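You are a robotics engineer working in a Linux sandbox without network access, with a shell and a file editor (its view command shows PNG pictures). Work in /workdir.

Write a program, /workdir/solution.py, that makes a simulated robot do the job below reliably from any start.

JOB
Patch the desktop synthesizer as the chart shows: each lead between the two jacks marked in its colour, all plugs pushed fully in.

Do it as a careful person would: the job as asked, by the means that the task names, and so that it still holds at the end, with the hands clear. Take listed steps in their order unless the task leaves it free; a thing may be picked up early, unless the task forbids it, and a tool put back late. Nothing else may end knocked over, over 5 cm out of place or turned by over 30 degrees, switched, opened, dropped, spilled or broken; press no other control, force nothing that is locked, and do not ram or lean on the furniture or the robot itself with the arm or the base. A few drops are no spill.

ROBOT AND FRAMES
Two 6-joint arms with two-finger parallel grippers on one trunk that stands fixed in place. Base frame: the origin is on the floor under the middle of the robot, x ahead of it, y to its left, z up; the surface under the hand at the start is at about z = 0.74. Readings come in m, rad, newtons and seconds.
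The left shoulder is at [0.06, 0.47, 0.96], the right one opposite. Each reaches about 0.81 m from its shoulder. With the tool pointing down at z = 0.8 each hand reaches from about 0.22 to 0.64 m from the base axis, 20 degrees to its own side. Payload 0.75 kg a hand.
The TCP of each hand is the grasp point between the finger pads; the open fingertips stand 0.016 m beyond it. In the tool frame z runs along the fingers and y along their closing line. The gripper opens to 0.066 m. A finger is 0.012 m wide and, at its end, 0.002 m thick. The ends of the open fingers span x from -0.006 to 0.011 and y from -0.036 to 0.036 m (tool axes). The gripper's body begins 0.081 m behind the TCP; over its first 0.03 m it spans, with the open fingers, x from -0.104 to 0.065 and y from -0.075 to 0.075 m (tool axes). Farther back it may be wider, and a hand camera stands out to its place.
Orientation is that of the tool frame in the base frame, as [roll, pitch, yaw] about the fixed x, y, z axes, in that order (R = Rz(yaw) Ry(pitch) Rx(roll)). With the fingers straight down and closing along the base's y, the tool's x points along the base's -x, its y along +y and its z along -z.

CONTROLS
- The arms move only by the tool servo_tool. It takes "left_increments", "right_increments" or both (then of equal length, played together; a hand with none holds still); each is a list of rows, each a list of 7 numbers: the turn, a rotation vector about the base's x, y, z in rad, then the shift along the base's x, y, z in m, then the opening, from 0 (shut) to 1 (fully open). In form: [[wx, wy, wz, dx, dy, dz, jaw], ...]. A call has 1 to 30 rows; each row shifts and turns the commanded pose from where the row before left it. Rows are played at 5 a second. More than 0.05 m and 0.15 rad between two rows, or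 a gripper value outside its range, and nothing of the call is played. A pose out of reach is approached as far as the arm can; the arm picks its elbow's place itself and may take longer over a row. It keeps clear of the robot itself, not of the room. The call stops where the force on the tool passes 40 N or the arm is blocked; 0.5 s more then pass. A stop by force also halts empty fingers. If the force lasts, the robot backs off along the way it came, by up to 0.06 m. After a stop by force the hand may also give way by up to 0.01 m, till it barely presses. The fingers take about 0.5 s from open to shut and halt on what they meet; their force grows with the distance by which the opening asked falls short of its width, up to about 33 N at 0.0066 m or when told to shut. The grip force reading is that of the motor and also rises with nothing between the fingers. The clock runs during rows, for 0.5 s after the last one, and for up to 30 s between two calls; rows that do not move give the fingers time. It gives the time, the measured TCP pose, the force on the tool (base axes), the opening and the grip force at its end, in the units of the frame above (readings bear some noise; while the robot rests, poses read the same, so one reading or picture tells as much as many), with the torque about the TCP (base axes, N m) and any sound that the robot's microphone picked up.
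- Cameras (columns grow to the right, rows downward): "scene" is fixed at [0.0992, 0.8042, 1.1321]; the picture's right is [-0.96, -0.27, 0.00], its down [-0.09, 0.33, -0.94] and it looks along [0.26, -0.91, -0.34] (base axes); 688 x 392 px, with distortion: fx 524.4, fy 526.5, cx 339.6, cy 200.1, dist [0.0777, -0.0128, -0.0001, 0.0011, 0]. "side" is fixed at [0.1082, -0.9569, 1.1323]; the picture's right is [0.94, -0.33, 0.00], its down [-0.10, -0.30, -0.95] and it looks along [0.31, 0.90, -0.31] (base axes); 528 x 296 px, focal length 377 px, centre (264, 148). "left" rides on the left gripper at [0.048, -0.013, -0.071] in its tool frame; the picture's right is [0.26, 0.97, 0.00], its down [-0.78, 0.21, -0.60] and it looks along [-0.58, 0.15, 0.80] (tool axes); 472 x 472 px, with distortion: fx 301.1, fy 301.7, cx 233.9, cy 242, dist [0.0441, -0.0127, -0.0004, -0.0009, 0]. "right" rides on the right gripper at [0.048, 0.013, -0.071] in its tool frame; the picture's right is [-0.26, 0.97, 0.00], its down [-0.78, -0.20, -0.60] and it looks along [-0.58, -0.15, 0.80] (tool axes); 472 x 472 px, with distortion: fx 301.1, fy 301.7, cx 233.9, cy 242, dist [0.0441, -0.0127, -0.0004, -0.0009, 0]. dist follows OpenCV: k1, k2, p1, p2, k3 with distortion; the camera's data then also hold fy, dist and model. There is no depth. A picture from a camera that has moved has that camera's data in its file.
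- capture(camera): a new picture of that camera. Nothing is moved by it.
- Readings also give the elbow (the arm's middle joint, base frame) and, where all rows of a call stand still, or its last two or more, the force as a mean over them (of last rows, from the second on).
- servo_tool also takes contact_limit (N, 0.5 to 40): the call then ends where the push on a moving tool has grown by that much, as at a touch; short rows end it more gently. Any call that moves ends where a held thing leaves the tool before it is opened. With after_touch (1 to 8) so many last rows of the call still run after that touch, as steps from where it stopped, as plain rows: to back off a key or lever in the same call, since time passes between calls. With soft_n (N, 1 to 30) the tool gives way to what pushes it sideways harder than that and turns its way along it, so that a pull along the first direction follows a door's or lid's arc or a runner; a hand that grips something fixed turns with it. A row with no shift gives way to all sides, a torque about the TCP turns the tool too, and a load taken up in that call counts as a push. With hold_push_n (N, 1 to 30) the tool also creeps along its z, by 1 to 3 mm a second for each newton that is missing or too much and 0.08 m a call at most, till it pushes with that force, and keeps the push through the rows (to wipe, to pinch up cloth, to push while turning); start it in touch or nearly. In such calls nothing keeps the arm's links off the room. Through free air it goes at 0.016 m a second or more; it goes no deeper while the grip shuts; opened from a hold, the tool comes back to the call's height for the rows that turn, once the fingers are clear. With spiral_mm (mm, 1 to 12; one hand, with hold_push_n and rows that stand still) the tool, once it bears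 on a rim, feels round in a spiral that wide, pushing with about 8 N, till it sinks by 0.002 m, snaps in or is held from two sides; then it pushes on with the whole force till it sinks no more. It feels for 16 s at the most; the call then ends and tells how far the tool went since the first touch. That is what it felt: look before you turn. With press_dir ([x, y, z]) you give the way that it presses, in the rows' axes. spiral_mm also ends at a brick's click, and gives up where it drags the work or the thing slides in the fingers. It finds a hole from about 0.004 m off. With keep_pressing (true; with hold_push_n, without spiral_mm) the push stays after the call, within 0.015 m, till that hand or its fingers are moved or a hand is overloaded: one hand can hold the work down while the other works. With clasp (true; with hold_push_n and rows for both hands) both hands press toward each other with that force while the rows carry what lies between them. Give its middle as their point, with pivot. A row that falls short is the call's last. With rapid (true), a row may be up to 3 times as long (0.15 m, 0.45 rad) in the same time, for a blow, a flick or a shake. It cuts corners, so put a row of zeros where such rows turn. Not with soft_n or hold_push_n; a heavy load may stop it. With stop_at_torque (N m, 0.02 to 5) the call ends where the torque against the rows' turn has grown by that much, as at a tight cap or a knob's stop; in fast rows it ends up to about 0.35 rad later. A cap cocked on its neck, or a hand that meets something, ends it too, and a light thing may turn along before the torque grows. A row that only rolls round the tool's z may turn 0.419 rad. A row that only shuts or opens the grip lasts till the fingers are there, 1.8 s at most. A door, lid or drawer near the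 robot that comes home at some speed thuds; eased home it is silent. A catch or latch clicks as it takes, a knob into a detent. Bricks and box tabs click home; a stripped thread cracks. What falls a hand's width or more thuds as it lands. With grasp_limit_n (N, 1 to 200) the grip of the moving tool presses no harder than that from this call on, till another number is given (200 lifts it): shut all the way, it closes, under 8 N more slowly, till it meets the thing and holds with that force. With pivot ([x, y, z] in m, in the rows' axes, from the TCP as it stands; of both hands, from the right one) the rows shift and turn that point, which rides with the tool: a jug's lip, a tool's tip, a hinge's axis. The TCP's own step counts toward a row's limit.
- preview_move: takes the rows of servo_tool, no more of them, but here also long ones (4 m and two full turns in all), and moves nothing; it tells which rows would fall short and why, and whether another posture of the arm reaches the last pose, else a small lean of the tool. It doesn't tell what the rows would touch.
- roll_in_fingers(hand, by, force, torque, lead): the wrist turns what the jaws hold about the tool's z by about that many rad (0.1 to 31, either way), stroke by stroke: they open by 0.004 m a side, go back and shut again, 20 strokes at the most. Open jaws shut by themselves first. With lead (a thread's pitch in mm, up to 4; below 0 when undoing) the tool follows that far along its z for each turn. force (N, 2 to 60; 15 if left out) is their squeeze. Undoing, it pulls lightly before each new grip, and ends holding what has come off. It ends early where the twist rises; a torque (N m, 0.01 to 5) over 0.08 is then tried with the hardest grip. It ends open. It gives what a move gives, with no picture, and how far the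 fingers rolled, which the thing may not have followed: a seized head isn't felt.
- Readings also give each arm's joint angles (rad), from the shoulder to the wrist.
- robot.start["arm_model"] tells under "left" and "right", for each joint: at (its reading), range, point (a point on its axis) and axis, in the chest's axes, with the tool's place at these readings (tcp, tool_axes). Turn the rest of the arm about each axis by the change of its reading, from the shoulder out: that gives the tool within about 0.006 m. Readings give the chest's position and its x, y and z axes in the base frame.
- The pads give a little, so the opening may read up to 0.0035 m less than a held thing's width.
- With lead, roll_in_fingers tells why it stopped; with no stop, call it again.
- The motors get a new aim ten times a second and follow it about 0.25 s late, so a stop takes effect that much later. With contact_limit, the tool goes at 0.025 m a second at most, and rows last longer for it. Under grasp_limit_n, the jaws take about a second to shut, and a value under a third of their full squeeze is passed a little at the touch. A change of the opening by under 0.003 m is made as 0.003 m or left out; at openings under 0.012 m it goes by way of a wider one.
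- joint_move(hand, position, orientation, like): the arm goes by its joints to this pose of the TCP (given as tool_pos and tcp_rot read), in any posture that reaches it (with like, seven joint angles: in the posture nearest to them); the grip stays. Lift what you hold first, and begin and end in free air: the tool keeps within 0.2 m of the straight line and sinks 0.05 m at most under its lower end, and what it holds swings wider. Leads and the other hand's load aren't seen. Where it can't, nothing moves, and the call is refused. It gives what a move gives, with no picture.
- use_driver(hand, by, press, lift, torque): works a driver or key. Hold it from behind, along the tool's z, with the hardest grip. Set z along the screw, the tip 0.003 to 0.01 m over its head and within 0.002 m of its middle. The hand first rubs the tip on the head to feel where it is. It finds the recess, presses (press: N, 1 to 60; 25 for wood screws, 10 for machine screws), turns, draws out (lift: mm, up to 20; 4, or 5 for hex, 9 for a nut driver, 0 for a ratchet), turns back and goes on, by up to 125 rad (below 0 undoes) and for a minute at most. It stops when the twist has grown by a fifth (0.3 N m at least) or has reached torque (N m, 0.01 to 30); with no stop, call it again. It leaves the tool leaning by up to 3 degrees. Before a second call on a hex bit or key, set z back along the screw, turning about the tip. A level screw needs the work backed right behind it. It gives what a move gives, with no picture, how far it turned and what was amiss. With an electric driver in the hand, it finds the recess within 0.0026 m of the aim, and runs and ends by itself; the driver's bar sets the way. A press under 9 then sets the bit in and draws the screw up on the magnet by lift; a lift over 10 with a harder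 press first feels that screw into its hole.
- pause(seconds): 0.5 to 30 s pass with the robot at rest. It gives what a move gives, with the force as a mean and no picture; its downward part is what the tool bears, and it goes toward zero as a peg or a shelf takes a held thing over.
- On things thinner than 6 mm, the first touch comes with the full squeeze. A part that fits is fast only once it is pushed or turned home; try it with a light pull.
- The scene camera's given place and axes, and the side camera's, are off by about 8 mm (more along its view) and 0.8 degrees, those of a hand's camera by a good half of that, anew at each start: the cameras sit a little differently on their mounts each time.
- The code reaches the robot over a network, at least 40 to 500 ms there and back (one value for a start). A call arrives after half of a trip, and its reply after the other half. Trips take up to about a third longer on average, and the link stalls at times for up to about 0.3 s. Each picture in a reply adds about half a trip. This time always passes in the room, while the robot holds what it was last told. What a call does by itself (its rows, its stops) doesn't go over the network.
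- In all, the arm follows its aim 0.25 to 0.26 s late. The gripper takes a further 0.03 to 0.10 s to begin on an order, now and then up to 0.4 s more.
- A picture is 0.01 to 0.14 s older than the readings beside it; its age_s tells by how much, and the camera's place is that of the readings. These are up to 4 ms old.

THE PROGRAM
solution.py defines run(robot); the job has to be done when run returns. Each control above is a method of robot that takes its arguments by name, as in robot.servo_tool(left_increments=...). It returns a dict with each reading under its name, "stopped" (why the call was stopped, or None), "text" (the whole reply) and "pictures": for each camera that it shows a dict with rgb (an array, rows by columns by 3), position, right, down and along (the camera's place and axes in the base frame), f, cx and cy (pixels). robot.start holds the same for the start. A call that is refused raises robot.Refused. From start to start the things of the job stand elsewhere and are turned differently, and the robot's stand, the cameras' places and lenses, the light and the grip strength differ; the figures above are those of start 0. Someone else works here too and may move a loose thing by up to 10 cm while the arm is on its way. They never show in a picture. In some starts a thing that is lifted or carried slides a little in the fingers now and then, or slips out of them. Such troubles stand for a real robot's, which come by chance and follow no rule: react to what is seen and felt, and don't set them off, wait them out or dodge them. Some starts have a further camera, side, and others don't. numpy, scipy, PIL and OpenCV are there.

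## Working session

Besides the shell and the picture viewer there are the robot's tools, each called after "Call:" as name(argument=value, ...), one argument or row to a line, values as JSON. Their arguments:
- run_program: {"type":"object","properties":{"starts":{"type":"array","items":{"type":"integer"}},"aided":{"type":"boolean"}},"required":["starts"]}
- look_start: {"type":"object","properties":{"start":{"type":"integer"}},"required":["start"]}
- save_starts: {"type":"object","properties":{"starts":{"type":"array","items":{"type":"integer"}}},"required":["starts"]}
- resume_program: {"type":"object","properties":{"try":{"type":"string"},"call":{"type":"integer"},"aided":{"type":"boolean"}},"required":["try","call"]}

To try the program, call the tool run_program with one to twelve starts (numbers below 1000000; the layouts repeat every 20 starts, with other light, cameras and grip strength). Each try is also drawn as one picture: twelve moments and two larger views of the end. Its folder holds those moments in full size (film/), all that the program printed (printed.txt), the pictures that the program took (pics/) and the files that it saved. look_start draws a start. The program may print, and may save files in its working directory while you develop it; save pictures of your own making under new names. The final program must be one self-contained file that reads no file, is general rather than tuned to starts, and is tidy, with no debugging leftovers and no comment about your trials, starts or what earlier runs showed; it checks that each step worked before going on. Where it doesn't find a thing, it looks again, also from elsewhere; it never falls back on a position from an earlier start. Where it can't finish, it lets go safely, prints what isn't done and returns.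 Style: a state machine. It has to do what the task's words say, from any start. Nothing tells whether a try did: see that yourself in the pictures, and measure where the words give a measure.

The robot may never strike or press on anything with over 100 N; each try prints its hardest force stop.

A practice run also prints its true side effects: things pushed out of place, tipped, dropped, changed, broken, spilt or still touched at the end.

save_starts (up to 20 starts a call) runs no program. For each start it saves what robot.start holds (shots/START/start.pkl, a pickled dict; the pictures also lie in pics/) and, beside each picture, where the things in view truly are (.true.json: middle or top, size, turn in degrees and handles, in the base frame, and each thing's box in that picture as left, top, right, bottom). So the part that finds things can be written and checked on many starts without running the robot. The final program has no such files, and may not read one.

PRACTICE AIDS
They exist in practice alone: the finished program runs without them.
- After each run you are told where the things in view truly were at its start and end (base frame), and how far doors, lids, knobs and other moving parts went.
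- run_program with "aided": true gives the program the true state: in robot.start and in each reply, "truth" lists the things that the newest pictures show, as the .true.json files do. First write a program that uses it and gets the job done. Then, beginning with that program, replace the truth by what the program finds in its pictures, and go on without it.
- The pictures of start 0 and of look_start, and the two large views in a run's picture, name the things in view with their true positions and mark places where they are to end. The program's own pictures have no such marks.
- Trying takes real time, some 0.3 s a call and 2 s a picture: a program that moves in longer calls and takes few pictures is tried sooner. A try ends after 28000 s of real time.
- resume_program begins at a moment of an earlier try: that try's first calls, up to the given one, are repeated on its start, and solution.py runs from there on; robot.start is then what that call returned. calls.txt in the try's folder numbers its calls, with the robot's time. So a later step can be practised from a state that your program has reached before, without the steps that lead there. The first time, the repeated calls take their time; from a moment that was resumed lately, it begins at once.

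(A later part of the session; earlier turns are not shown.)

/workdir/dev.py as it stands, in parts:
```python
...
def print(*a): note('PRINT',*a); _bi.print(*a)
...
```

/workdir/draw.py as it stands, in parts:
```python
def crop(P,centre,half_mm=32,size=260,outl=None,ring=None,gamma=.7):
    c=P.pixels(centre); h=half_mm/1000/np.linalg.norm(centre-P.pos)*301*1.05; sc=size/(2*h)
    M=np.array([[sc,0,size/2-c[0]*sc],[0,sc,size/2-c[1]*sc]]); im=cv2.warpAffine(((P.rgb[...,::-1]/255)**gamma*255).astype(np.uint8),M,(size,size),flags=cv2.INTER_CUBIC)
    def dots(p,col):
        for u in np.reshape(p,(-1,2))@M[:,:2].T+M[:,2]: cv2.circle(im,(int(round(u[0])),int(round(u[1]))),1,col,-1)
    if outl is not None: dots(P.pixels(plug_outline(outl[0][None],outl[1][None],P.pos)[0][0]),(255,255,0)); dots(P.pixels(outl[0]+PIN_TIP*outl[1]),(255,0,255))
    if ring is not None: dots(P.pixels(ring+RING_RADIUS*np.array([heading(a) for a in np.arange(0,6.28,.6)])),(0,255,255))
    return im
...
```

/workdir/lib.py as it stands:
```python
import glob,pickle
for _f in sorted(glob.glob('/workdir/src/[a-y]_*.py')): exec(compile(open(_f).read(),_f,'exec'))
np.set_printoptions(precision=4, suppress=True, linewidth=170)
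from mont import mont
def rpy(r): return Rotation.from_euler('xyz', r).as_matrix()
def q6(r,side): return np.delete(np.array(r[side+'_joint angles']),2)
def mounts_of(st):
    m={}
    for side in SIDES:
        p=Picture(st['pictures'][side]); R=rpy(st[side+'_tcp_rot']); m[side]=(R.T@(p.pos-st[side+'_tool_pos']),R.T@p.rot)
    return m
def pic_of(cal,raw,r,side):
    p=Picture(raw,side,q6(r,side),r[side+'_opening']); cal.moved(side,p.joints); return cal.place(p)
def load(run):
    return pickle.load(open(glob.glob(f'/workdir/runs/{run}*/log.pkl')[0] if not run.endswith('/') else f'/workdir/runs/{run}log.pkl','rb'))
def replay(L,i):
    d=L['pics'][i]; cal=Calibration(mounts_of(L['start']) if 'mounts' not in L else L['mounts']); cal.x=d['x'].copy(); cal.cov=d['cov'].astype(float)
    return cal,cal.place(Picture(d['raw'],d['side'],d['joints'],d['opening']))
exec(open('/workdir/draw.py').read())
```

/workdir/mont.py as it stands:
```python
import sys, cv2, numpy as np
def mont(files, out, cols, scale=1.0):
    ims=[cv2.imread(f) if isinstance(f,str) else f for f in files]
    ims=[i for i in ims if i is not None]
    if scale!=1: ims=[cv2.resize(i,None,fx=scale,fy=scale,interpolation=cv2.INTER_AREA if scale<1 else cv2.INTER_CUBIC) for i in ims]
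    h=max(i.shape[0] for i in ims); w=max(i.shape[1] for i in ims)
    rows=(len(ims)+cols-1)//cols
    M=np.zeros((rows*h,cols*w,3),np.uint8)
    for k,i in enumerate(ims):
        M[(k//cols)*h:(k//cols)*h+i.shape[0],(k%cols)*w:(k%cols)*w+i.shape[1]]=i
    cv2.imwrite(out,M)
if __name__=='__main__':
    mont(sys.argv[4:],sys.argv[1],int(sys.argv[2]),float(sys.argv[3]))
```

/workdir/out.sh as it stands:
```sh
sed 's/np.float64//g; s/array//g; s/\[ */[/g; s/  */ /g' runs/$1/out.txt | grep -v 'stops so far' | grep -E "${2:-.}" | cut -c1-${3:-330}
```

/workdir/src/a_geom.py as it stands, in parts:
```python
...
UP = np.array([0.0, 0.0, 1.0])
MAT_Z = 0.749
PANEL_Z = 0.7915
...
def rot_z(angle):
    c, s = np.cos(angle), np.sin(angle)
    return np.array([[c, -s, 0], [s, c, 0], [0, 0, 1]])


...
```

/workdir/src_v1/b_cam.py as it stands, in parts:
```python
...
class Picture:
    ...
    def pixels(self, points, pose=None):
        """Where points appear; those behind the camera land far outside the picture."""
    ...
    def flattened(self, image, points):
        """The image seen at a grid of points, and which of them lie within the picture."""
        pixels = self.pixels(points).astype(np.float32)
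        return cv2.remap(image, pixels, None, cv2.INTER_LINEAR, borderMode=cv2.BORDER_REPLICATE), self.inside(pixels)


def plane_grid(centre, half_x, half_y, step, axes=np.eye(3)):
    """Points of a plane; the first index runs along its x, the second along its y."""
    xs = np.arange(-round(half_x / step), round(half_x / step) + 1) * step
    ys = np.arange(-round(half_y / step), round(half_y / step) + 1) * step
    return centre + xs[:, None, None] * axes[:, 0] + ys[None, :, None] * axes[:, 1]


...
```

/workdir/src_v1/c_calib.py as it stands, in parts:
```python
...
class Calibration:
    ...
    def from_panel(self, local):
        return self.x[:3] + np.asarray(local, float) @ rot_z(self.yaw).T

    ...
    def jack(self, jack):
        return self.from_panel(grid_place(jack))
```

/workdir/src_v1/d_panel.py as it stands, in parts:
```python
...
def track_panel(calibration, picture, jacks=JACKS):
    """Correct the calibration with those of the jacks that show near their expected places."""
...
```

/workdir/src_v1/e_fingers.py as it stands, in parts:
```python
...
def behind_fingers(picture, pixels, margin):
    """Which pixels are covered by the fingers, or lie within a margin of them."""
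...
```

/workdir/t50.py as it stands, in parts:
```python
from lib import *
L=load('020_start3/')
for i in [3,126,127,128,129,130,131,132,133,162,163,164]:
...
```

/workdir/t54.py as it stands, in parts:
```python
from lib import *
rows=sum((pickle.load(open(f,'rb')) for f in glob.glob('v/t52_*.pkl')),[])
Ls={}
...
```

View /workdir/v/a.png

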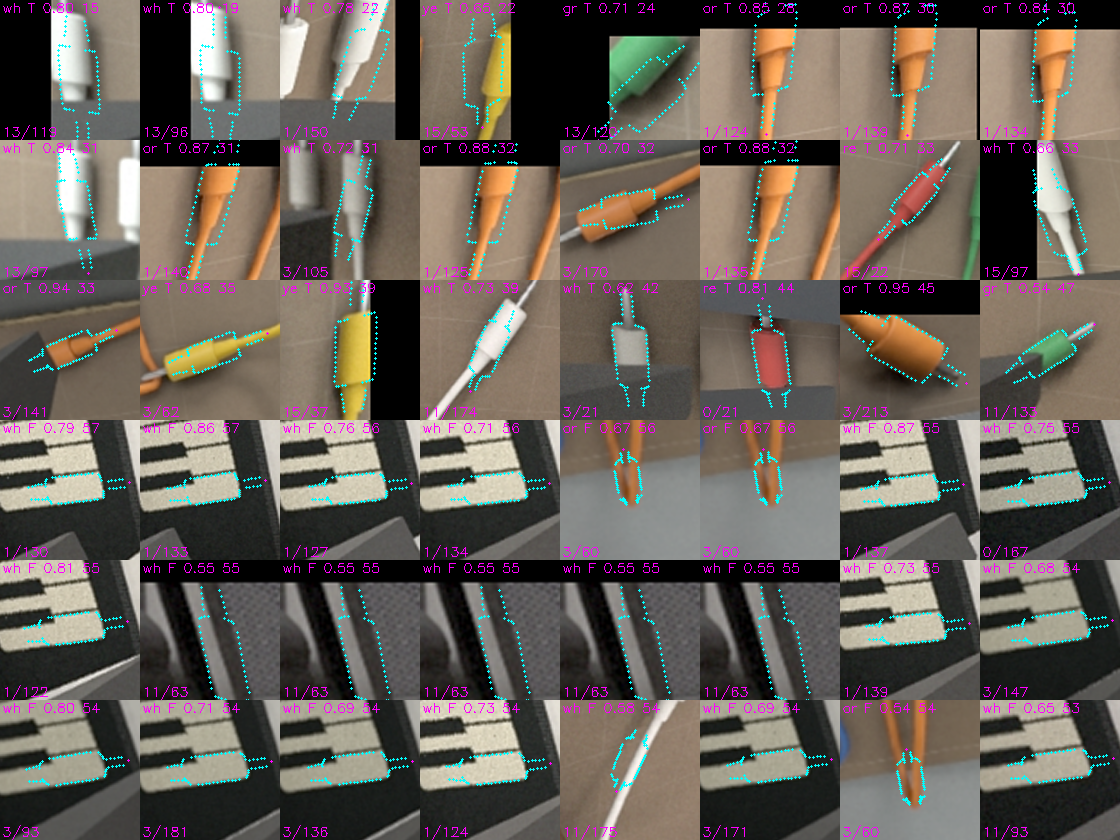

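```bash
cd /workdir && cat > t55.py <<'E'
from lib import *
rows=sum((pickle.load(open(f,'rb')) for f in glob.glob('v/t52_*.pkl')),[])
for run in ['020_start0','020_start1','020_start3','020_start11','020_start13','020_start15']:
    L=load(run+'/'); seen={}
    for d in L['pics']:
        for t in d['truth'] or []:
            if 'patch' not in t['name']: seen.setdefault(t['name'],set()).add(str((t.get('centre') or t.get('top'),t.get('turn'))))
    print(run,{k:len(v) for k,v in seen.items()})
    if run=='020_start0': print([t for t in L['pics'][0]['truth'] if 'patch' not in t['name']])
    if run in('020_start0','020_start13'):
        acc=0;w=0
        for i,d in enumerate(L['pics']):
            if d['tag'] in('survey','find','inspect'):
                cal,P=replay(L,i); pts=plane_grid(cal.from_panel([0,0,MAT_Z-PANEL_Z]),.3,.55,.001,rot_z(cal.yaw))[::-1,::-1]
                f,s=P.flattened(P.rgb,pts); s=s&~behind_fingers(P,P.pixels(pts),4); acc=acc+f*s[...,None]; w=w+s[...,None]
        im=np.uint8(np.clip(acc/np.maximum(w,1)*1.3,0,255))[...,::-1].copy()
        for x in range(-300,301,100): cv2.line(im,(0,300-x),(15,300-x),(255,0,255)); cv2.putText(im,str(x),(18,304-x),0,.4,(255,0,255))
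        for y in range(-500,501,100): cv2.line(im,(550-y,0),(550-y,15),(255,0,255)); cv2.putText(im,str(y),(540-y,28),0,.4,(255,0,255))
        cv2.imwrite(f'v/m_{run}.png',im)
mont([cv2.imread(f'v/m_020_start{k}.png') for k in (0,13)],'v/a.png',1,.8)
E
python3 t55.py
```

```text
020_start0 {}
[]
020_start1 {}
020_start3 {}
020_start11 {}
020_start13 {}
020_start15 {}
```

View /workdir/v/a.png

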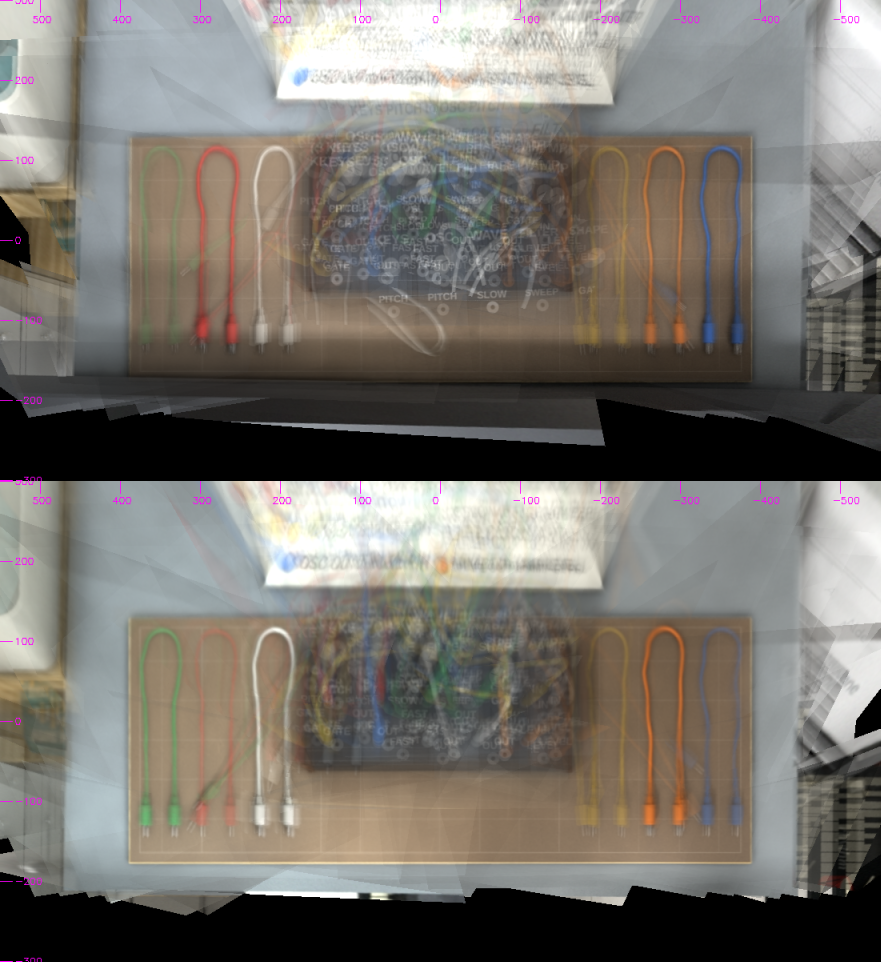

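```bash
cd /workdir && sh out.sh 020_start3 | sed -n '/#35 find/,/#43 find/p'; echo; sh out.sh 020_start1 | sed -n '/#87 find/,/#1[23][0-9] take_again/p' | head -90
```

```text
[144 p45] #35 find yellow (0, 2) left az0.0 t233
[148 p47] lying [77, 73] [-117. -179. -35.] yaw-175 dip3 moved [0.7 -0.8 1.6] err[7. 2. 2.] Tdip0
[148 p47] #37 pick right at0.021 sw1.57 tw0.0 for left az0.0
[150 p48] lying [73] [-118. -179. -34.] yaw-173 dip3 moved [0.6 -0.2 0.4] err[6. 2. 2.] Tdip0
[151 p48] settle [0.7 0. 0.7]
[152 p48] settle [0.5 0.6 -1.1]
[153 p48] shut right 0.002 [-1.9 -3. 3.7]
[154 p48] #38 offer 
[154 p48] meeting axis [-0.79 0.16 -0.6 ] 0.86 105 [1.4 0.4 1.6 -0.8 1. 1.9] [0.7 0.7 1.4 1.2 1.4 -0.9]
[155 p48] #39 take_over 
[159 p50] meas 9-1- [[28]] 1 held 90.2 [24.9 1.5 0.2] T95/54
[162 p52] meas 9-1- [[24]] 1 held 87.2 [25.9 3.7 -0. ] T95/51
[163 p52] settle [0.7 1. 0.9]
[164 p52] settle [0.3 0. 0.4]
[165 p52] shut left 0.0 [1.9 -1.5 2.9]
[165 p52] PRINT Trouble: the yellow plug was missed
[165 p52] #40 recover 
[168 p52] #41 lay 
[169 p52] lay at [0. -230. -36.] yaw-90 dip-0
[172 p52] settle [1.3 -0.4 1.1]
[173 p52] settle [-2.2 2. -0. ]
[175 p52] #43 find yellow (0, 2) left az0.0 t296

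[400 p121] #87 find white (5, 1) right az-0.0 t785
[405 p123] lying [0, 0] [116. -666. -36.] yaw-48 dip-0 moved [0. -0. -0.] err[238. -859. -0.] Tdip0
[409 p125] lying [0, 0] [84. -614. -36.] yaw-48 dip-0 moved [0. -0. -0.] err[206. -808. -0.] Tdip0
[409 p125] lying [49, 37] [-27. -559. -39.] yaw93 dip-40 moved [0.5 -7.4 -2.9] err[95. -753. -3.] Tdip0
[409 p125] #89 pick right at-0.005 sw1.57 tw0.0 for right az-0.0
[411 p126] lying [12] [-28. -561. -40.] yaw161 dip-25 moved [-1.6 -2.5 -0.3] err[93. -756. -3.] Tdip0
[411 p126] #90 find white (5, 1) right az-0.0 t811
[415 p128] lying [0, 0] [106. -750. -36.] yaw-51 dip-0 moved [0. -0. -0.] err[229. -943. -0.] Tdip0
[415 p128] lying [57, 17] [-9. -664. -41.] yaw89 dip0 moved [0.2 -2.6 -4.9] err[114. -858. -5.] Tdip0
[415 p128] #92 pick right at-0.005 sw0.86 tw0.0 for right az-0.0
[417 p129] lying [18] [-12. -663. -41.] yaw-83 dip1 moved [-3.2 0.9 0.6] err[111. -857. -4.] Tdip0
[417 p129] #93 find white (5, 1) right az-0.0 t827
[421 p131] lying [51, 38] [5. -742. -40.] yaw71 dip85 moved [0.1 -1. -3.5] err[128. -936. -4.] Tdip0
[421 p131] #95 pick right at-0.005 sw0.86 tw0.0 for right az-0.0
[424 p132] lying [25] [4. -744. -37.] yaw153 dip-23 moved [-0.6 -2.1 3. ] err[128. -938. -0.] Tdip0
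[424 p132] #96 find white (5, 1) right az-0.0 t846
[431 p135] lying [0, 0] [79. -618. -36.] yaw-48 dip-0 moved [0. -0. -0.] err[201. -812. -0.] Tdip0
[431 p135] lying [56, 20] [-29. -552. -32.] yaw89 dip-3 moved [-0.7 1.5 4.9] err[93. -746. 5.] Tdip0
[431 p135] #98 pick right at-0.005 sw0.86 tw0.0 for right az-0.0
[434 p136] #99 find white (5, 1) right az-0.0 t872
[438 p138] lying [0, 0] [101. -742. -36.] yaw-53 dip-0 moved [0. -0. -0.] err[225. -935. -0.] Tdip0
[442 p140] lying [0, 0] [82. -615. -36.] yaw-51 dip-0 moved [0. -0. -0.] err[204. -808. -0.] Tdip0
[446 p142] lying [0, 0] [129. -465. -36.] yaw-51 dip-0 moved [0. -0. -0.] err[250. -658. -0.] Tdip0
[462 p150] lying [74, 73] [-116. 230. -36.] yaw-179 dip-0 moved [-7.9 -0.1 0.2] err[-2. 0. 0.] Tdip0
[462 p150] lying [61, 59] [-116. 194. -36.] yaw-178 dip-1 moved [-0.8 0.3 0.2] err[-2. -0. 0.] Tdip0
[462 p150] lying [27, 24] [38. 26. 7.] yaw-11 dip4 moved [-1. -0.8 0.7] err[155. -167. 43.] Tdip0
[462 p150] #101 pick left at0.021 sw1.85 tw0.0 for right az-0.0
[465 p151] lying [76] [-116. 192. -35.] yaw180 dip-1 moved [1.5 -0.8 1.3] err[-2. -3. 1.] Tdip0
[466 p151] settle [1.8 0.6 0.1]
[467 p151] settle [0.4 0.3 0.5]
[468 p151] shut left 0.0022 [-2.3 3. 3.1]
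[469 p151] #102 offer 
[469 p151] meeting axis [-0.82 -0.13 -0.56] 0.86 -90 [1.3 0.4 1.7 -1.3 0.8 2.2] [0.7 0.7 1.2 1. 1.3 -0.5]
[470 p151] #103 take_over 
[474 p153] meas 1-1- [[70]] 1 held 139.1 [22.6 -1.8 -0.1] T87/87
[477 p155] meas 1-0- [[38]] 1 held 98.1 [23.3 1.2 -0.3] T87/48
[478 p155] settle [0.3 0.4 -0.7]
[479 p155] settle [-1.2 0.2 0.4]
[480 p155] shut right 0.0 [-3. -2.9 2.1]
[480 p155] PRINT Trouble: the white plug was missed
[480 p155] #104 recover 
[483 p155] #105 lay 
[484 p155] lay at [0. 280. -36.] yaw23 dip-0
[489 p155] settle [4.8 5.3 1.8] [-6.4 -8.4 -2.1] [-0.9 -1.9 -1.6]
[490 p155] settle [-1.2 -2.5 0.5]
[492 p155] #107 find white (3, 2) left az-0.3 t1002
[497 p157] lying [73, 73] [5. 280. -36.] yaw28 dip-0 moved [0.3 -0.1 0.5] err[-4. -2. 0.] Tdip0
[497 p157] #109 pick left at-0.005 sw0.86 tw0.0 for left az-0.3
[500 p158] lying [80] [2. 280. -36.] yaw28 dip-0 moved [0.2 -0.5 0. ] err[-7. -1. 0.] Tdip0
[501 p158] settle [0.9 0.5 0. ]
[502 p158] settle [0.3 0.5 0.3]
[503 p158] shut left 0.0108 [-3.4 0.5 1.8]
[504 p158] #110 carry 
[506 p158] #111 watch az-0.3
[509 p160] meas 2-1- [[46, 40]] 2 tip [2.4 2.1 13. ] tilt [-2.9 1.5] held 49.9 [-4.9 -3.7 -0. ] T3/3
[509 p160] #112 line_up az-0.3
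[510 p160] settle [1.3 -1.1 3. ]
[511 p160] settle [-0.2 0.1 -0. ]
[513 p162] meas 2-1- [[42, 63], [42, 62]] 4 tip [-0.3 0.4 2.9] tilt [-0.2 0.1] held 49.9 [-4.9 -3.9 0.1] T0/0
[513 p162] #113 land 
[522 p164] meas 2-1- [[34, 56], [34, 55]] 6 tip [1.6 0.2 -6.6] tilt [-0.1 -0.2] held 50.0 [-4.9 -3.9 0.1] T2/0
[522 p164] push 1.4/1(1.1,0.1) 1.4/2(1.3,0.2) 2.5/2(1.4,-0.1) 3.0/3(1.4,0.1) 3.4/4(1.5,-0.2) 4.1/5(1.7,0.1) 6.6/5(1.7,0.1)
[522 p164] #114 press 
[530 p164] TEXT ['heard: snap']
[531 p164] push 7.9/6(1.6,0.0) 9.0/8(1.6,-0.4) 9.4/9(1.7,-0.5) 11.6/10(1.6,-0.3) 11.8/12(1.6,-0.4) 12.0/14(1.6,-0.4) 12.2/15(1.6,-0.5) 15.0/16(1.3,-0.2)!
[531 p164] #115 release 
[536 p166] standing (3, 2) 3.9 [49 70] T[0.416, -0.051, 0.804] 2
[536 p166] #116 take_again 
[538 p166] settle [0.8 -0.6 1.2]
[539 p166] shut left 0.0103 [-2.9 8.2 3.8]
[540 p166] TEXT ['heard: pop']
[540 p166] #117 carry 
[541 p166] #118 watch az-0.3
[544 p168] meas 1-3+ [[45, 60]] 2 tip [-2.6 -0.6 21. ] tilt [1.3 -0.3] held 48.3 [-6.1 1.1 0.2] T3/1
[544 p168] #119 line_up az-0.3
[545 p168] settle [1.7 -0.4 4.4]
[546 p168] settle [0.4 0.3 -0.5]
[548 p170] meas 2-2+ [[47, 50], [47, 48]] 4 tip [-0. 0.5 2.7] tilt [-0.1 0.1] held 48.1 [-6.1 1.1 0.2] T1/0
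[548 p170] #120 land 
[556 p172] meas 1-1- [[31, 40], [31, 36]] 6 tip [1.1 -0.4 -6.6] tilt [0.3 -0.1] held 48.1 [-6. 1.2 0.2] T1/0
[556 p172] push 1.4/1(0.4,-0.0) 1.4/2(0.6,-0.4) 2.3/3(0.7,-0.9) 2.4/4(0.7,-1.0) 3.5/4(0.8,-1.1) 6.6/4(0.8,-0.5)
[556 p172] #121 press 
[564 p172] TEXT ['heard: snap']
[565 p172] push 8.0/5(0.9,-0.8) 8.9/7(1.7,-0.4) 9.9/8(2.0,-0.3) 10.0/10(2.1,-0.4) 11.3/11(2.0,-0.2) 11.8/13(2.2,-0.5) 12.1/14(2.2,-0.3) 14.3/15(1.6,-0.6)!
[565 p172] #122 release 
[570 p174] standing (3, 2) 4.2 [46 68] T[0.416, -0.051, 0.804] 2
[570 p174] #123 take_again 
```

```bash
cd /workdir && for s in 0 1 3 11 13 15; do echo "== $s"; sh out.sh 020_start$s 'pick|meas|take_over|watch' | awk '/ pick /{printf "\n%s %s %s %s:",$3,$5,$6,$7} / take_over/{printf " |TO"} / watch/{printf " |W"} / meas /{for(i=1;i<=NF;i++) if($i=="held") printf " %.0f(%s,%s)",$(i+1),substr($(i+2),2),$(i+3)}' | cut -c1-230; echo; done
```

```text
== 0

#5 left at-0.005 sw0.86: |W 49(-4.,-3.2) 49(-4.,-3.2) 49(-4.,-3.2)
#15 left at-0.005 sw0.86: |W 39(-4.6,-3.) 40(-4.6,-3.1) 40(-4.6,-3.1) |W 40(-4.4,-2.7) 40(-4.4,-2.7) 40(-4.3,-2.6)
#27 left at-0.005 sw0.86: |W 54(-5.7,-3.3) |W 54(-5.7,-3.3) 54(-5.7,-3.3) 48(-6.,-2.5) 48(-6.,-2.5)
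#41 left at0.021 sw1.85: |TO 106(21.3,-2.5) 106(21.1,-2.5) 49(-4.9,-0.1) |W 50(-5.1,-0.2) 50(-5.2,-0.2) 50(-5.2,-0.2)
#53 left at-0.005 sw0.86: |W 50(-4.5,-3.3) 51(-4.5,-3.1) 52(-4.6,-2.9)
#63 left at-0.005 sw0.86: |W 51(-7.2,-3.5) 52(-7.1,-3.4) 52(-7.,-3.4) 53(-6.5,-3.)
#74 right at-0.005 sw0.86: |W 48(-6.,-3.9) 49(-5.8,-3.6) 58(-5.4,-5.1) 54(-6.1,-4.1) 54(-6.1,-4.1)
#85 right at-0.005 sw-1.57: |TO -89(-4.6,2.2) -92(-5.1,3.3) 123(19.9,1.8) |TO 123(21.1,0.1) 122(21.4,-0.1) 49(-4.3,-0.5) |W 50(-4.8,-0.3) 50(-4.8,-0.3) 50(-4.8,-0.3)
#99 right at-0.005 sw0.86: |W 50(-5.3,-3.4) 50(-5.4,-3.5) 50(-5.6,-3.4)
#109 right at-0.005 sw0.86: |W 56(-3.8,-2.6) 56(-3.7,-2.6) 56(-3.8,-2.6) 56(-3.8,-2.6)
#120 right at-0.005 sw0.86: |W 44(-4.5,-2.2) 45(-4.4,-1.9) 45(-4.4,-1.8)
#130 right at0.021 sw1.57: |TO 90(20.5,-2.7) 90(20.7,-2.6) 50(-5.2,0.7) |W 50(-4.5,1.1) 50(-4.6,1.) 50(-4.5,1.1)

== 1

#5 left at-0.005 sw0.86: |W 50(-5.5,-3.1) 50(-5.5,-3.) 50(-5.4,-2.9)
#15 left at-0.005 sw0.86: |W 51(-5.5,-4.1) 52(-5.4,-4.4) 52(-5.4,-4.4)
#25 right at-0.005 sw0.86: |W 49(-5.6,-3.1) 49(-5.5,-3.3) 49(-5.4,-3.3)
#35 right at0.021 sw1.57: |TO 116(19.8,-1.9) 116(21.1,-2.5) 49(-6.4,-0.1) |W 50(-6.,0.1) 50(-6.1,-0.2) 51(-6.,-0.2)
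#47 right at-0.005 sw0.86: |W 49(-5.,0.) 44(-5.7,-2.6) 44(-5.7,-2.5) 44(-5.6,-2.4) 44(-5.6,-2.4) 44(-5.6,-2.4)
#58 right at-0.005 sw0.86: |W 45(-6.7,-3.4) 44(-6.8,-3.4) 44(-6.8,-3.3)
#68 left at-0.005 sw0.86: |W 50(-6.1,-2.9) 50(-6.,-2.8) 50(-6.,-2.8)
#78 left at-0.005 sw0.86: |W 48(-6.8,-2.3) 48(-6.8,-2.3) 47(-6.8,-2.4) 47(-6.9,-2.3) 47(-6.9,-2.3) 46(-6.7,-2.1) 46(-6.7,-2.1)
#89 right at-0.005 sw1.57:
#92 right at-0.005 sw0.86:
#95 right at-0.005 sw0.86:
#98 right at-0.005 sw0.86:
#101 left at0.021 sw1.85: |TO 139(22.6,-1.8) 98(23.3,1.2)
#109 left at-0.005 sw0.86: |W 50(-4.9,-3.7) 50(-4.9,-3.9) 50(-4.9,-3.9) |W 48(-6.1,1.1) 48(-6.1,1.1) 48(-6.,1.2) |W 44(-7.,-0.6) 44(-6.5,-0.3) 44(-6.2,-0.1) |W 48(-6.3,2.1) 47(-6.4,1.2) 48(-6.3,1.1) |W 47(-5.3,-0.3) 48(-5.2,-0.3) 
#152 left at-0.005 sw0.86: |W 51(-7.8,-3.5) 51(-6.9,-3.6) 52(-6.8,-3.8)
#162 left at0.021 sw1.85: |TO 107(21.1,-2.5) 107(21.3,-1.9) 50(-3.4,-0.8) |W 50(-3.4,-0.8) 50(-3.4,-0.8) 50(-6.6,-2.3) 50(-6.6,-2.4) 50(-6.5,-2.4) 50(-6.5,-2.4)
#175 right at-0.005 sw0.86: |W 45(-6.6,-5.3) 44(-6.4,-4.8) 48(-5.7,-4.1) 48(-5.7,-4.1)
#186 right at-0.005 sw0.86:
#189 right at0.021 sw1.57: |TO 88(16.7,-3.3) 88(17.9,-3.6) 49(-4.,-1.7) |W 48(-4.4,-2.2) 49(-4.4,-2.4) 49(-4.4,-2.4)

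== 3

#5 left at-0.005 sw0.86: |W 50(-6.4,-2.) 51(-6.6,-2.3) 51(-6.6,-2.3)
#15 left at-0.005 sw0.86: |W 50(-6.4,-2.8) 50(-6.2,-2.9) 55(-5.4,-1.9) 53(-5.7,-2.5) 53(-5.7,-2.5)
#27 right at-0.005 sw0.86: |W 50(-3.9,-2.) 50(-3.9,-2.3) 50(-3.8,-2.4)
#37 right at0.021 sw1.57: |TO 90(24.9,1.5) 87(25.9,3.7)
#45 right at0.021 sw-1.85:
#50 right at0.021 sw1.85:
#55 right at0.021 sw1.57:
#60 right at0.021 sw1.85:
#63 right at0.021 sw-1.57: |TO -90(22.5,3.7) -90(22.5,3.6) 51(-9.6,-0.7) |W 50(-7.6,-0.5) 50(-7.5,-0.3) 50(-7.6,-0.3)
#75 right at-0.005 sw0.86: |W 48(-6.2,-3.) 48(-6.1,-3.1) 48(-6.1,-2.9)
#85 right at-0.005 sw0.86: |W 47(-7.,-2.8) 47(-6.8,-2.8) 47(-6.6,-2.9)
#95 left at-0.005 sw0.86: |W 48(-6.2,-3.5) 52(-5.6,-2.7) 51(-6.7,-2.4)
#105 left at-0.005 sw0.86: |W 55(-2.2,-2.8) 55(-2.2,-2.7) 55(-2.2,-2.7)
#123 left at0.021 sw-1.57:
#137 right at0.021 sw1.85: |TO 107(20.,-2.9) 107(20.6,-2.6) 49(-3.1,-2.4) |W 49(-5.4,-1.6) 49(-5.4,-1.5) 49(-5.3,-1.5)
#149 right at-0.005 sw0.86:
#152 right at-0.005 sw0.86: |W 51(-7.1,-0.1) 50(-7.1,-0.3) 50(-7.2,-0.3)

== 11

#5 left at-0.005 sw0.86: |W 57(-5.,-2.7) 56(-5.6,-3.1) 56(-5.5,-3.)
#15 left at-0.005 sw0.86: |W 53(-6.4,-3.4) 53(-6.2,-3.3) 53(-6.2,-3.4)
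#25 right at-0.005 sw0.86: |W 51(-5.1,-3.6) 50(-5.,-3.3) 50(-5.,-3.3) 51(-4.5,-3.4)
#35 right at0.021 sw1.57: |TO 119(20.4,-0.7) 119(22.3,-1.1) 49(-6.3,-0.9) |W 51(-6.6,-1.6) 51(-6.4,-1.6) 54(-6.1,-1.5)
#47 right at-0.005 sw0.86: |W 49(-5.,0.) 63(-6.8,-4.7) |TO 65(-4.8,-2.6) 65(-5.4,-2.5) 124(21.1,-1.5) |TO 124(21.7,-2.) 124(22.1,-1.9) 49(-4.9,-4.2) |W 50(-5.4,-5.5) 50(-5.4,-5.5) |W 51(-5.,-5.3) 51(-5.,-5.2) 52(-4.9,-5.2)
#67 right at-0.005 sw0.86: |W 49(-5.,0.) 51(-7.1,-2.4) 51(-7.,-2.5) 51(-6.8,-2.4) 51(-6.8,-2.4)
#78 left at0.021 sw1.85: |TO 108(20.5,-0.3) 108(20.6,-0.3) 48(-5.2,1.1) |W 48(-5.2,1.1) 48(-7.2,1.1) 48(-7.2,1.1) |W 48(-7.2,1.1) 48(-7.2,1.1) 48(-7.2,1.1) 48(-7.2,1.1)
#92 left at0.021 sw1.57: |TO 89(22.8,-1.2) 89(23.,-1.) 51(-7.,0.6) |W 51(-7.,0.6) 51(-6.3,0.6) 51(-6.1,0.1) 51(-6.1,0.1) 58(-5.7,-0.3) 58(-5.7,-0.3)
#106 left at0.021 sw1.85: |TO 108(20.,0.7) 108(20.1,0.7) 53(-4.2,-2.2) |W 51(-5.5,-2.1) 51(-5.5,-2.) 55(-5.2,-2.6)
#118 left at0.021 sw1.57: |TO 86(22.3,-7.1) 86(22.6,-6.6) 49(-8.1,-1.) |W 50(-7.4,-2.) 50(-7.4,-2.) |W 50(-7.4,-2.) 50(-7.4,-2.) 50(-7.4,-2.) 50(-7.4,-2.)
#133 right at-0.005 sw0.86: |W 53(-5.1,-2.3) 53(-5.2,-2.4) 53(-5.2,-2.4)
#143 right at-0.005 sw0.86: |W 52(-5.1,-3.9) 52(-5.1,-3.9) |W 51(-5.,-3.3) 52(-5.1,-3.6) 52(-5.1,-3.6) 52(-5.1,-3.6) 52(-5.1,-3.6)

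== 13

#5 left at-0.005 sw0.86: |W 50(-5.4,-3.3) 50(-5.2,-3.2) 50(-5.2,-3.1)
#15 left at-0.005 sw0.86: |W 50(-4.4,-3.8) 50(-4.4,-3.8) 50(-4.3,-3.9)
#25 right at-0.005 sw0.86: |W 54(-5.,-3.9) 54(-5.1,-3.6) 54(-5.,-3.5) 54(-5.,-3.5) 61(-4.2,-3.7) 62(-4.2,-3.8)
#37 right at0.021 sw1.57: |TO 102(21.1,-2.1) 102(21.3,-2.2) 48(-5.1,-2.3) |W 50(-5.7,-2.2) 50(-5.5,-2.2) 50(-5.5,-2.2)
#49 right at-0.005 sw0.86: |W 51(-5.4,-1.7) 51(-5.4,-1.7) 51(-5.4,-1.7) 51(-5.3,-1.6)
#59 right at-0.005 sw0.86: |W 42(-5.9,0.5) 42(-5.9,0.4) 42(-5.9,0.4) 42(-5.9,0.4) 42(-5.9,0.4) 42(-5.9,0.4)
#69 left at0.021 sw1.85: |TO 106(20.7,-2.9) 106(20.8,-2.8) 48(-7.3,-0.1) |W 48(-7.3,-0.1) 48(-7.3,-0.1) 48(-7.3,-0.1) 48(-7.7,-0.2) 48(-7.7,-0.2) 48(-7.7,-0.2)
#81 left at0.021 sw-1.57:
#84 left at0.021 sw1.57: |TO 91(20.1,-2.9) 91(19.9,-2.9) 49(-7.3,-0.3) |W 50(-6.7,-0.3) 50(-6.7,-0.3) |W 50(-6.7,-0.3) 49(-6.,-0.2) 49(-6.,-0.2) |W 49(-6.,-0.2) 49(-6.,-0.2) 49(-6.,-0.2) 63(-5.6,-1.2) 61(-5.7,-1.2) |W 59(-6.2,-1.5
#107 left at0.021 sw1.85: |TO 105(22.7,-2.1) 105(22.8,-2.3) 47(-6.3,-0.2) |W 48(-6.,0.2) 48(-6.,0.2) |W 49(-6.2,-0.5) 50(-6.3,-0.7) 50(-6.3,-0.7)
#121 left at-0.005 sw0.86: |W 56(-5.3,0.2) 56(-5.3,-0.) 56(-5.3,-0.1)
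#131 right at-0.005 sw0.86: |W 44(-4.4,-2.3) 45(-4.4,-2.4) 45(-4.4,-2.4)
#141 right at-0.005 sw0.86: |W 50(-7.1,-4.1) 56(-5.9,-1.6) 56(-5.9,-1.6) |W 57(-6.3,-1.7) 57(-6.3,-1.6) 58(-6.2,-1.5) 58(-6.2,-1.5)

== 15

#5 left at-0.005 sw0.86: |W 54(-5.7,-3.) 54(-5.9,-2.9) 54(-5.8,-2.9) 54(-5.9,-2.9)
#16 left at-0.005 sw0.86: |W 52(-7.3,-3.2) 50(-7.5,-3.2) 51(-7.5,-3.3) 50(-7.1,-3.2) 51(-7.,-3.2)
#28 right at-0.005 sw0.86: |W 47(-4.7,-2.7) 49(-4.5,-2.3) 49(-4.6,-2.3) 48(-4.5,-2.2) 48(-4.5,-2.2)
#38 right at-0.005 sw0.86: |W 44(-5.9,0.3) 43(-6.,0.3) 43(-6.,0.3)
#48 left at-0.005 sw0.86: |W 50(-5.1,-3.4) 48(-5.2,-3.4) 48(-5.2,-3.4) 50(-5.,-3.1) 50(-4.8,-3.) |W 49(-5.,-3.3) 50(-4.9,-3.1) 49(-4.9,-3.2) 50(-4.9,-3.2) 51(-4.8,-3.1) |W 52(-4.6,-3.) 52(-4.6,-2.9) 52(-4.6,-2.9) 52(-4.6,-2.9)
#68 left at-0.005 sw0.86: |W 58(-0.1,-0.5) 58(-0.1,-0.5) 58(-0.1,-0.5)
#78 left at-0.005 sw0.86: |W 52(-5.3,-2.8) 53(-5.3,-2.9) 52(-5.2,-2.9)
#88 left at0.021 sw1.85: |TO 105(21.5,-1.9) 105(21.4,-2.1) 48(-7.2,-0.8) |W 50(-6.7,-1.4) 50(-6.7,-1.4) 50(-6.6,-1.4)
#100 right at-0.005 sw0.86: |W 49(-5.,0.) 54(-5.8,-2.6) 53(-6.5,-2.7) 61(-5.5,-3.7)
#110 right at0.021 sw1.85: |TO 135(24.8,-1.7) 136(25.4,-1.8) 50(-7.1,-2.1) |W 51(-6.7,-1.7) 52(-6.7,-1.9) 52(-6.5,-1.8)
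#122 right at-0.005 sw0.86: |W 46(-5.1,-2.8) 46(-5.,-2.9) 47(-4.8,-2.9)
#132 right at-0.005 sw0.86: |W 52(-4.7,-3.6) 52(-4.6,-3.6) 53(-4.6,-3.6) 54(0.1,-2.1)
```

```bash
cd /workdir && cat > t56.py <<'E'
from lib import *
L=load('020_start1/'); ims=[]
for i in (159,160,161,162,163,164,165,166,167,168,173,174):
    cal,P=replay(L,i); track_panel(cal,P,[(3,2),(4,2),(5,2),(5,1)]); im=crop(P,cal.jack((3,2))+.01*UP,36,280); cv2.putText(im,str(i),(2,14),0,.5,(255,0,255),1); ims.append(im)
mont(ims,'v/a.png',4,1.0)
E
python3 t56.py
```

```text
(no output)
```

View /workdir/v/a.png

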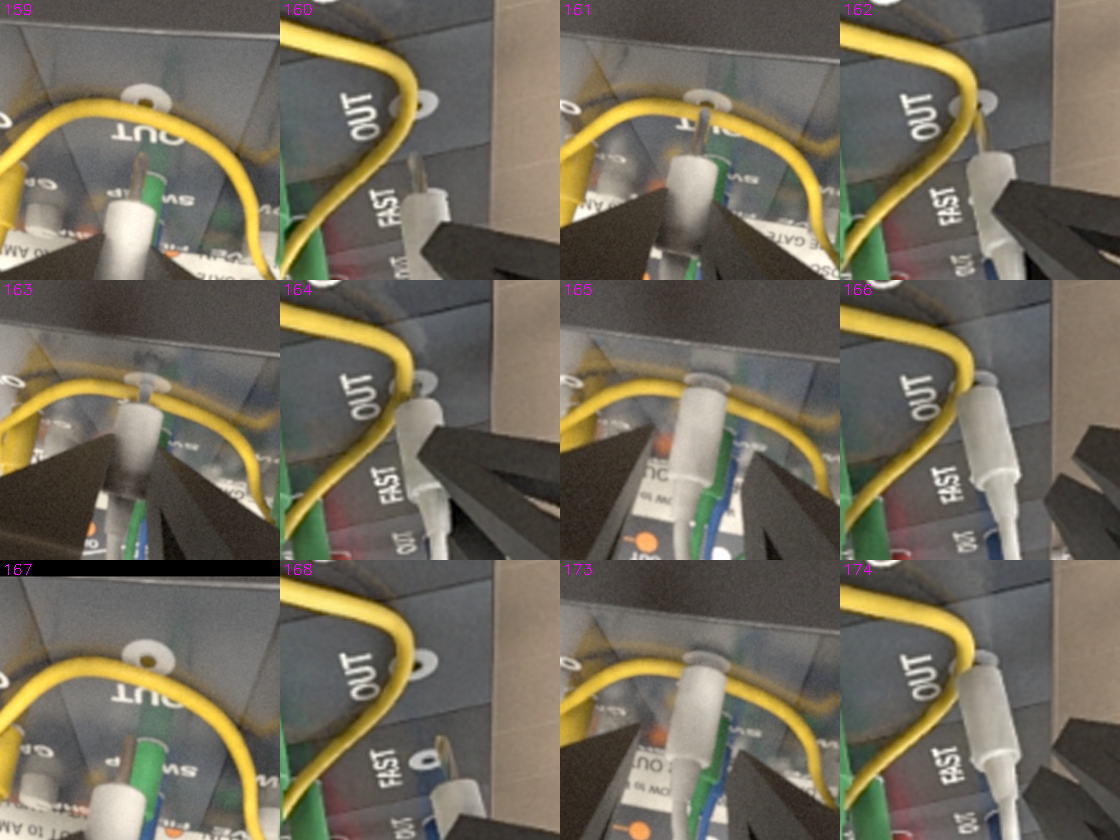

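```bash
cd /workdir && sh out.sh 020_start13 | sed -n '/#8[5-9] carry/,/#105 find/p' | cut -c1-200; echo; sh out.sh 020_start15 | sed -n '/#49 carry/,/#66 find/p' | cut -c1-200;  sh out.sh 020_start1 | sed -n '/#153 carry/,/#160 find/p' | cut -c1-260
```

```text
[413 p131] #87 carry 
[414 p131] #88 watch az-0.0
[417 p133] meas 1+3+ [[42, 24]] 2 tip [-4.1 -2.8 21.8] tilt [-2.4 -1.5] held 50.2 [-6.7 -0.3 0.1] T3/3
[417 p133] #89 line_up az-0.0
[418 p133] settle [2.2 0.6 2.1]
[421 p133] settle [0.6 -2.4 -0.8] [-0.3 -0.5 1.6] [-1.1 2. -0.3]
[423 p135] meas 1+3+ [[37, 15]] 2 tip [-0.8 2. 2.7] tilt [0.4 0.1] held 50.2 [-6.7 -0.3 0.1] T1/0
[423 p135] #90 watch az-0.0
[426 p137] meas 1+2- [[40, -1]] 2 tip [0.1 3. 3.3] tilt [0.6 0.3] held 50.2 [-6.7 -0.3 0.1] T1/1
[429 p139] meas 1+3+ [[40, 17], [38, 17]] 4 tip [0.8 3.2 3.8] tilt [1.6 0.3] held 49.1 [-6. -0.2 0.1] T1/2
[429 p139] #91 line_up az-0.0
[430 p139] settle [-0.9 0.2 -0.4]
[432 p141] meas 1+3+ [[46, 11]] 4 tip [-0.8 0.1 2.7] tilt [0.1 -0. ] held 49.1 [-6. -0.2 0.1] T1/0
[432 p141] #92 watch az-0.0
[435 p143] meas 1+3+ [[45, 12]] 4 tip [-0.5 0.4 2.6] tilt [0.1 0. ] held 49.1 [-6. -0.2 0.1] T1/0
[435 p143] #93 line_up az-0.0
[437 p143] settle [-1. -1.6 -0.2] [-0.6 0.2 -0.4]
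[439 p145] meas 1+4+ [[47, 13]] 4 tip [-0.7 0.1 2.6] tilt [-0.1 -0. ] held 49.1 [-6. -0.2 0.1] T1/0
[439 p145] #94 land 
[446 p147] meas 1+4+ [[37, 16]] 4 tip [4.9 0.2 -1.2] tilt [0.5 0. ] held 49.1 [-6. -0.2 0.1] T9/1
[447 p147] push 0.2/2(1.3,0.9) 0.4/3(2.6,0.7) 0.5/4(2.7,0.9) 1.4/5(4.3,-0.0) 1.5/6(4.3,0.0)
[447 p147] #95 land 
[453 p149] meas 1+2- [[37, 17], [30, 1]] 2 tip [-6.4 0.8 0.7] tilt [-12.9 -0.2] held 62.6 [-5.6 -1.2 0.2] T11/13
[454 p149] push -0.1/2(1.3,0.4) -0.2/3(2.0,0.6) -0.0/4(2.2,0.8) 0.2/6(2.4,0.9)
[454 p149] #96 land 
[460 p151] meas 1+1- [[40, 25], [34, 27]] 4 tip [4.9 1.5 0.5] tilt [2.5 -0.4] held 60.9 [-5.7 -1.2 0.2] T3/3
[462 p151] push -0.5/2(2.1,1.8) -0.5/3(2.4,1.8) -0.3/4(2.4,2.0) -0.2/6(2.5,2.2)
[462 p151] #97 watch az-0.0
[462 p151] #98 line_up az-0.0
[465 p151] settle [3.7 0.9 5.9] [0.5 -0.4 1.3] [-0.3 0.6 0.1]
[467 p153] meas 1+3+ [[47, 23], [46, 23]] 6 tip [-0.8 -0.8 2.6] tilt [2.3 -0. ] held 58.7 [-6.2 -1.5 0.1] T0/2
[467 p153] #99 land 
[473 p155] meas 0-1- [[37, 18], [36, 18]] 6 tip [-2.6 2.4 0.3] tilt [0.4 0.4] held 58.8 [-6.1 -1.4 0.1] T2/1
[474 p155] push 0.0/2(-1.4,3.5) 0.0/3(-1.0,3.6) 0.0/4(-0.9,3.6) -0.2/6(-0.7,3.6)
[474 p155] #100 land 
[480 p157] meas 1+3+ [[38, 11]] 6 tip [-0.3 -1.1 -0. ] tilt [0.3 0.4] held 58.8 [-6.1 -1.4 0.1] T2/1
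[481 p157] push -0.5/2(-0.7,1.2) -0.3/3(-0.4,1.5) -0.1/4(-0.2,1.7) 0.0/6(-0.1,2.0)
[481 p157] #101 land 
[489 p159] meas 1+2- [[34, 19], [32, 19]] 6 tip [1. -0.3 -3.6] tilt [0.3 0.9] held 58.9 [-6.1 -1.4 0.1] T2/1
[489 p159] push 0.2/2(-0.1,1.2) 0.8/3(0.4,1.1) 1.0/4(0.6,1.2) 2.5/4(1.3,1.1) 3.3/5(1.1,1.2) 3.8/6(1.0,1.1)
[489 p159] #102 press 
[493 p159] TEXT ['heard: snap']
[494 p159] push 7.1/7(0.9,1.2) 8.9/8(0.9,1.5) 10.0/9(0.8,1.4) 13.7/10(0.4,1.3)!
[494 p159] #103 release 
[499 p161] standing (3, 1) 1.2 [46 44] T[0.506, -0.112, 0.801] 1
[499 p161] #105 find white (5, 1) right az-0.1 t848

[217 p65] #49 carry 
[219 p65] #50 watch az0.0
[222 p67] meas 2+4+ [[49, 41]] 2 tip [3.1 3.7 14.7] tilt [-0.1 1.3] held 49.5 [-5.1 -3.4 0. ] T1/1
[222 p67] #51 line_up az0.0
[223 p67] settle [0.8 -1.2 2.3]
[224 p67] settle [-0.3 0.3 -0.4]
[226 p69] meas 3+4+ [[43, 23], [41, 25]] 4 tip [0.6 0.4 2.6] tilt [1.5 -0.1] held 48.0 [-5.2 -3.4 0.1] T1/2
[226 p69] #52 land 
[232 p71] meas 3+4+ [[36, 32], [39, 29]] 6 tip [2.2 -3.6 0.3] tilt [0.6 -0.7] held 48.0 [-5.2 -3.4 0.1] T3/1
[233 p71] push -0.5/2(1.0,-2.0) 0.0/3(1.7,-2.8) 0.0/4(1.8,-2.9) 0.0/6(1.8,-2.9)
[233 p71] #53 land 
[240 p73] meas 3+4+ [[42, 34], [41, 33]] 6 tip [1.8 0.2 -2.2] tilt [-1.6 -1.1] held 50.3 [-5. -3.1 0. ] T3/2
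[241 p73] push -0.2/2(2.8,-1.8) 0.5/3(3.1,-1.9) 1.1/4(3.8,-1.5) 2.0/5(4.0,-1.4) 2.5/6(3.9,-1.3)
[241 p73] #54 land 
[248 p75] meas 3+4+ [[43, 26], [41, 24]] 6 tip [1.1 0.2 -1.1] tilt [0.4 -0.9] held 50.4 [-4.8 -3. 0.1] T1/1
[250 p75] push -0.6/2(1.3,-1.4) 0.3/3(2.5,-1.3) 0.6/4(2.8,-1.3) 1.2/5(3.1,-1.1) 1.5/6(3.2,-1.1)
[250 p75] #55 watch az0.0
[253 p77] meas 3+4+ [[47, 28], [47, 28]] 6 tip [1.5 0.6 3.8] tilt [1.4 -1. ] held 49.1 [-5. -3.3 0.1] T1/2
[253 p77] #56 line_up az0.0
[255 p77] settle [1.7 -0.3 1.4] [-0. -0.6 1.1]
[257 p79] meas 3+4+ [[47, 30], [43, 31]] 6 tip [-4. 1.2 3.9] tilt [-1.1 -0. ] held 50.0 [-4.9 -3.1 0.1] T2/1
[257 p79] #57 land 
[263 p81] meas 3+4+ [[35, 41], [36, 40]] 6 tip [-1. 0.4 0.7] tilt [1.3 -0.2] held 49.2 [-4.9 -3.2 0.1] T1/1
[264 p81] push -0.5/2(0.4,-0.5) -0.4/3(0.7,-0.8) -0.4/5(1.0,-1.3) -0.3/6(0.9,-1.4)
[264 p81] #58 land 
[270 p83] meas 3+4+ [[44, 37], [44, 37]] 6 tip [-1.5 -0.2 0.8] tilt [0.1 -0.2] held 49.5 [-4.9 -3.2 0.1] T1/0
[271 p83] push -0.7/2(-0.3,-0.6) -0.8/4(0.8,-1.5) -0.7/5(0.8,-1.6) -0.6/6(0.8,-1.7)
[271 p83] #59 land 
[277 p85] meas 3+4+ [[40, 35], [37, 34]] 6 tip [-2.8 0.5 0.4] tilt [-0.8 0.3] held 50.6 [-4.8 -3.1 0.1] T2/1
[279 p85] push -0.3/2(-1.2,-1.2) -0.3/3(-1.1,-1.2) -0.3/5(-0.8,-1.4) -0.2/6(-0.7,-1.5)
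[279 p85] #60 watch az0.0
[282 p87] meas 2+4+ [[37, 24], [36, 20]] 6 tip [-3.7 1.5 7.1] tilt [-2.4 0.7] held 52.0 [-4.6 -3. 0. ] T3/2
[285 p89] meas 2+5+ [[36, 27], [35, 25]] 6 tip [-3.3 1.2 8.6] tilt [-2. 0.7] held 51.7 [-4.6 -2.9 0. ] T3/2
[285 p89] #61 line_up az0.0
[286 p89] settle [-0.1 -0.8 0.1]
[288 p91] meas 3+5+ [[46, 16]] 6 tip [-0.1 0.5 2.8] tilt [-0.2 -0.1] held 51.7 [-4.6 -2.9 0. ] T1/0
[288 p91] #62 land 
[296 p93] meas 3+5+ [[38, 9]] 6 tip [1.3 -0.3 -4.2] tilt [0.5 -0.5] held 51.7 [-4.6 -2.9 0. ] T1/1
[296 p93] push 1.2/1(0.7,-1.2) 1.4/2(1.2,-1.4) 2.4/3(0.9,-1.1) 3.2/4(1.1,-1.2) 4.1/5(0.9,-1.3) 4.6/6(0.9,-1.4)
[296 p93] #63 press 
[300 p93] TEXT ['heard: snap']
[301 p93] push 7.7/7(0.7,-1.0) 8.7/8(1.1,-1.2) 9.8/10(0.6,-1.4) 13.9/10(0.7,-1.0)!
[301 p93] #64 release 
[306 p95] standing (2, 1) -0.1 [59 38] T[0.461, 0.055, 0.801] 1
[306 p95] #66 find green (3, 1) left az-0.2 t523
[701 p203] #153 carry 
[703 p203] #154 watch az-0.5
[706 p205] meas 1-1+ [[24, 57]] 2 tip [2. 2.8 11.6] tilt [-2.7 1.3] held 51.0 [-7.8 -3.5 0.2] T4/3
[706 p205] #155 line_up az-0.5
[707 p205] settle [2.2 -1.5 2.5]
[710 p205] settle [-1. 0.9 0.1] [-0. -1.3 -0.9] [0.7 -0.4 0.5]
[712 p207] meas 1-1- [[33, 57], [33, 55]] 4 tip [0.9 0.3 4.2] tilt [-0.1 -0.2] held 50.9 [-6.9 -3.6 0.3] T1/0
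[712 p207] #156 land 
[720 p209] meas 1-1- [[35, 47], [30, 44]] 6 tip [1.8 0.7 -6.1] tilt [-0.4 -0.6] held 51.7 [-6.8 -3.8 0.2] T2/1
[720 p209] push 1.7/1(0.5,1.4) 1.8/2(0.9,1.3) 3.2/2(1.0,1.2) 3.4/3(1.3,0.9) 4.1/4(1.1,1.2) 5.9/4(1.5,1.4)
[720 p209] #157 press 
[732 p209] TEXT ['heard: snap']
[733 p209] push 7.6/5(1.7,1.4) 8.0/7(1.9,0.8) 8.1/9(2.0,0.6) 8.2/11(2.1,0.5) 8.4/12(2.1,0.4) 8.5/14(2.1,0.4) 8.5/16(2.1,0.6) 8.7/18(2.6,0.7) 8.9/19(2.6,0.7) 9.1/21(2.4,0.7) 9.5/23(2.0,0.8) 15.1/22(0.0,0.9)!
[733 p209] #158 release 
[738 p211] standing (3, 2) -1.3 [53 21] T[0.414, -0.05, 0.801] 0
[738 p211] #160 find white (5, 1) right az-0.0 t1444
```

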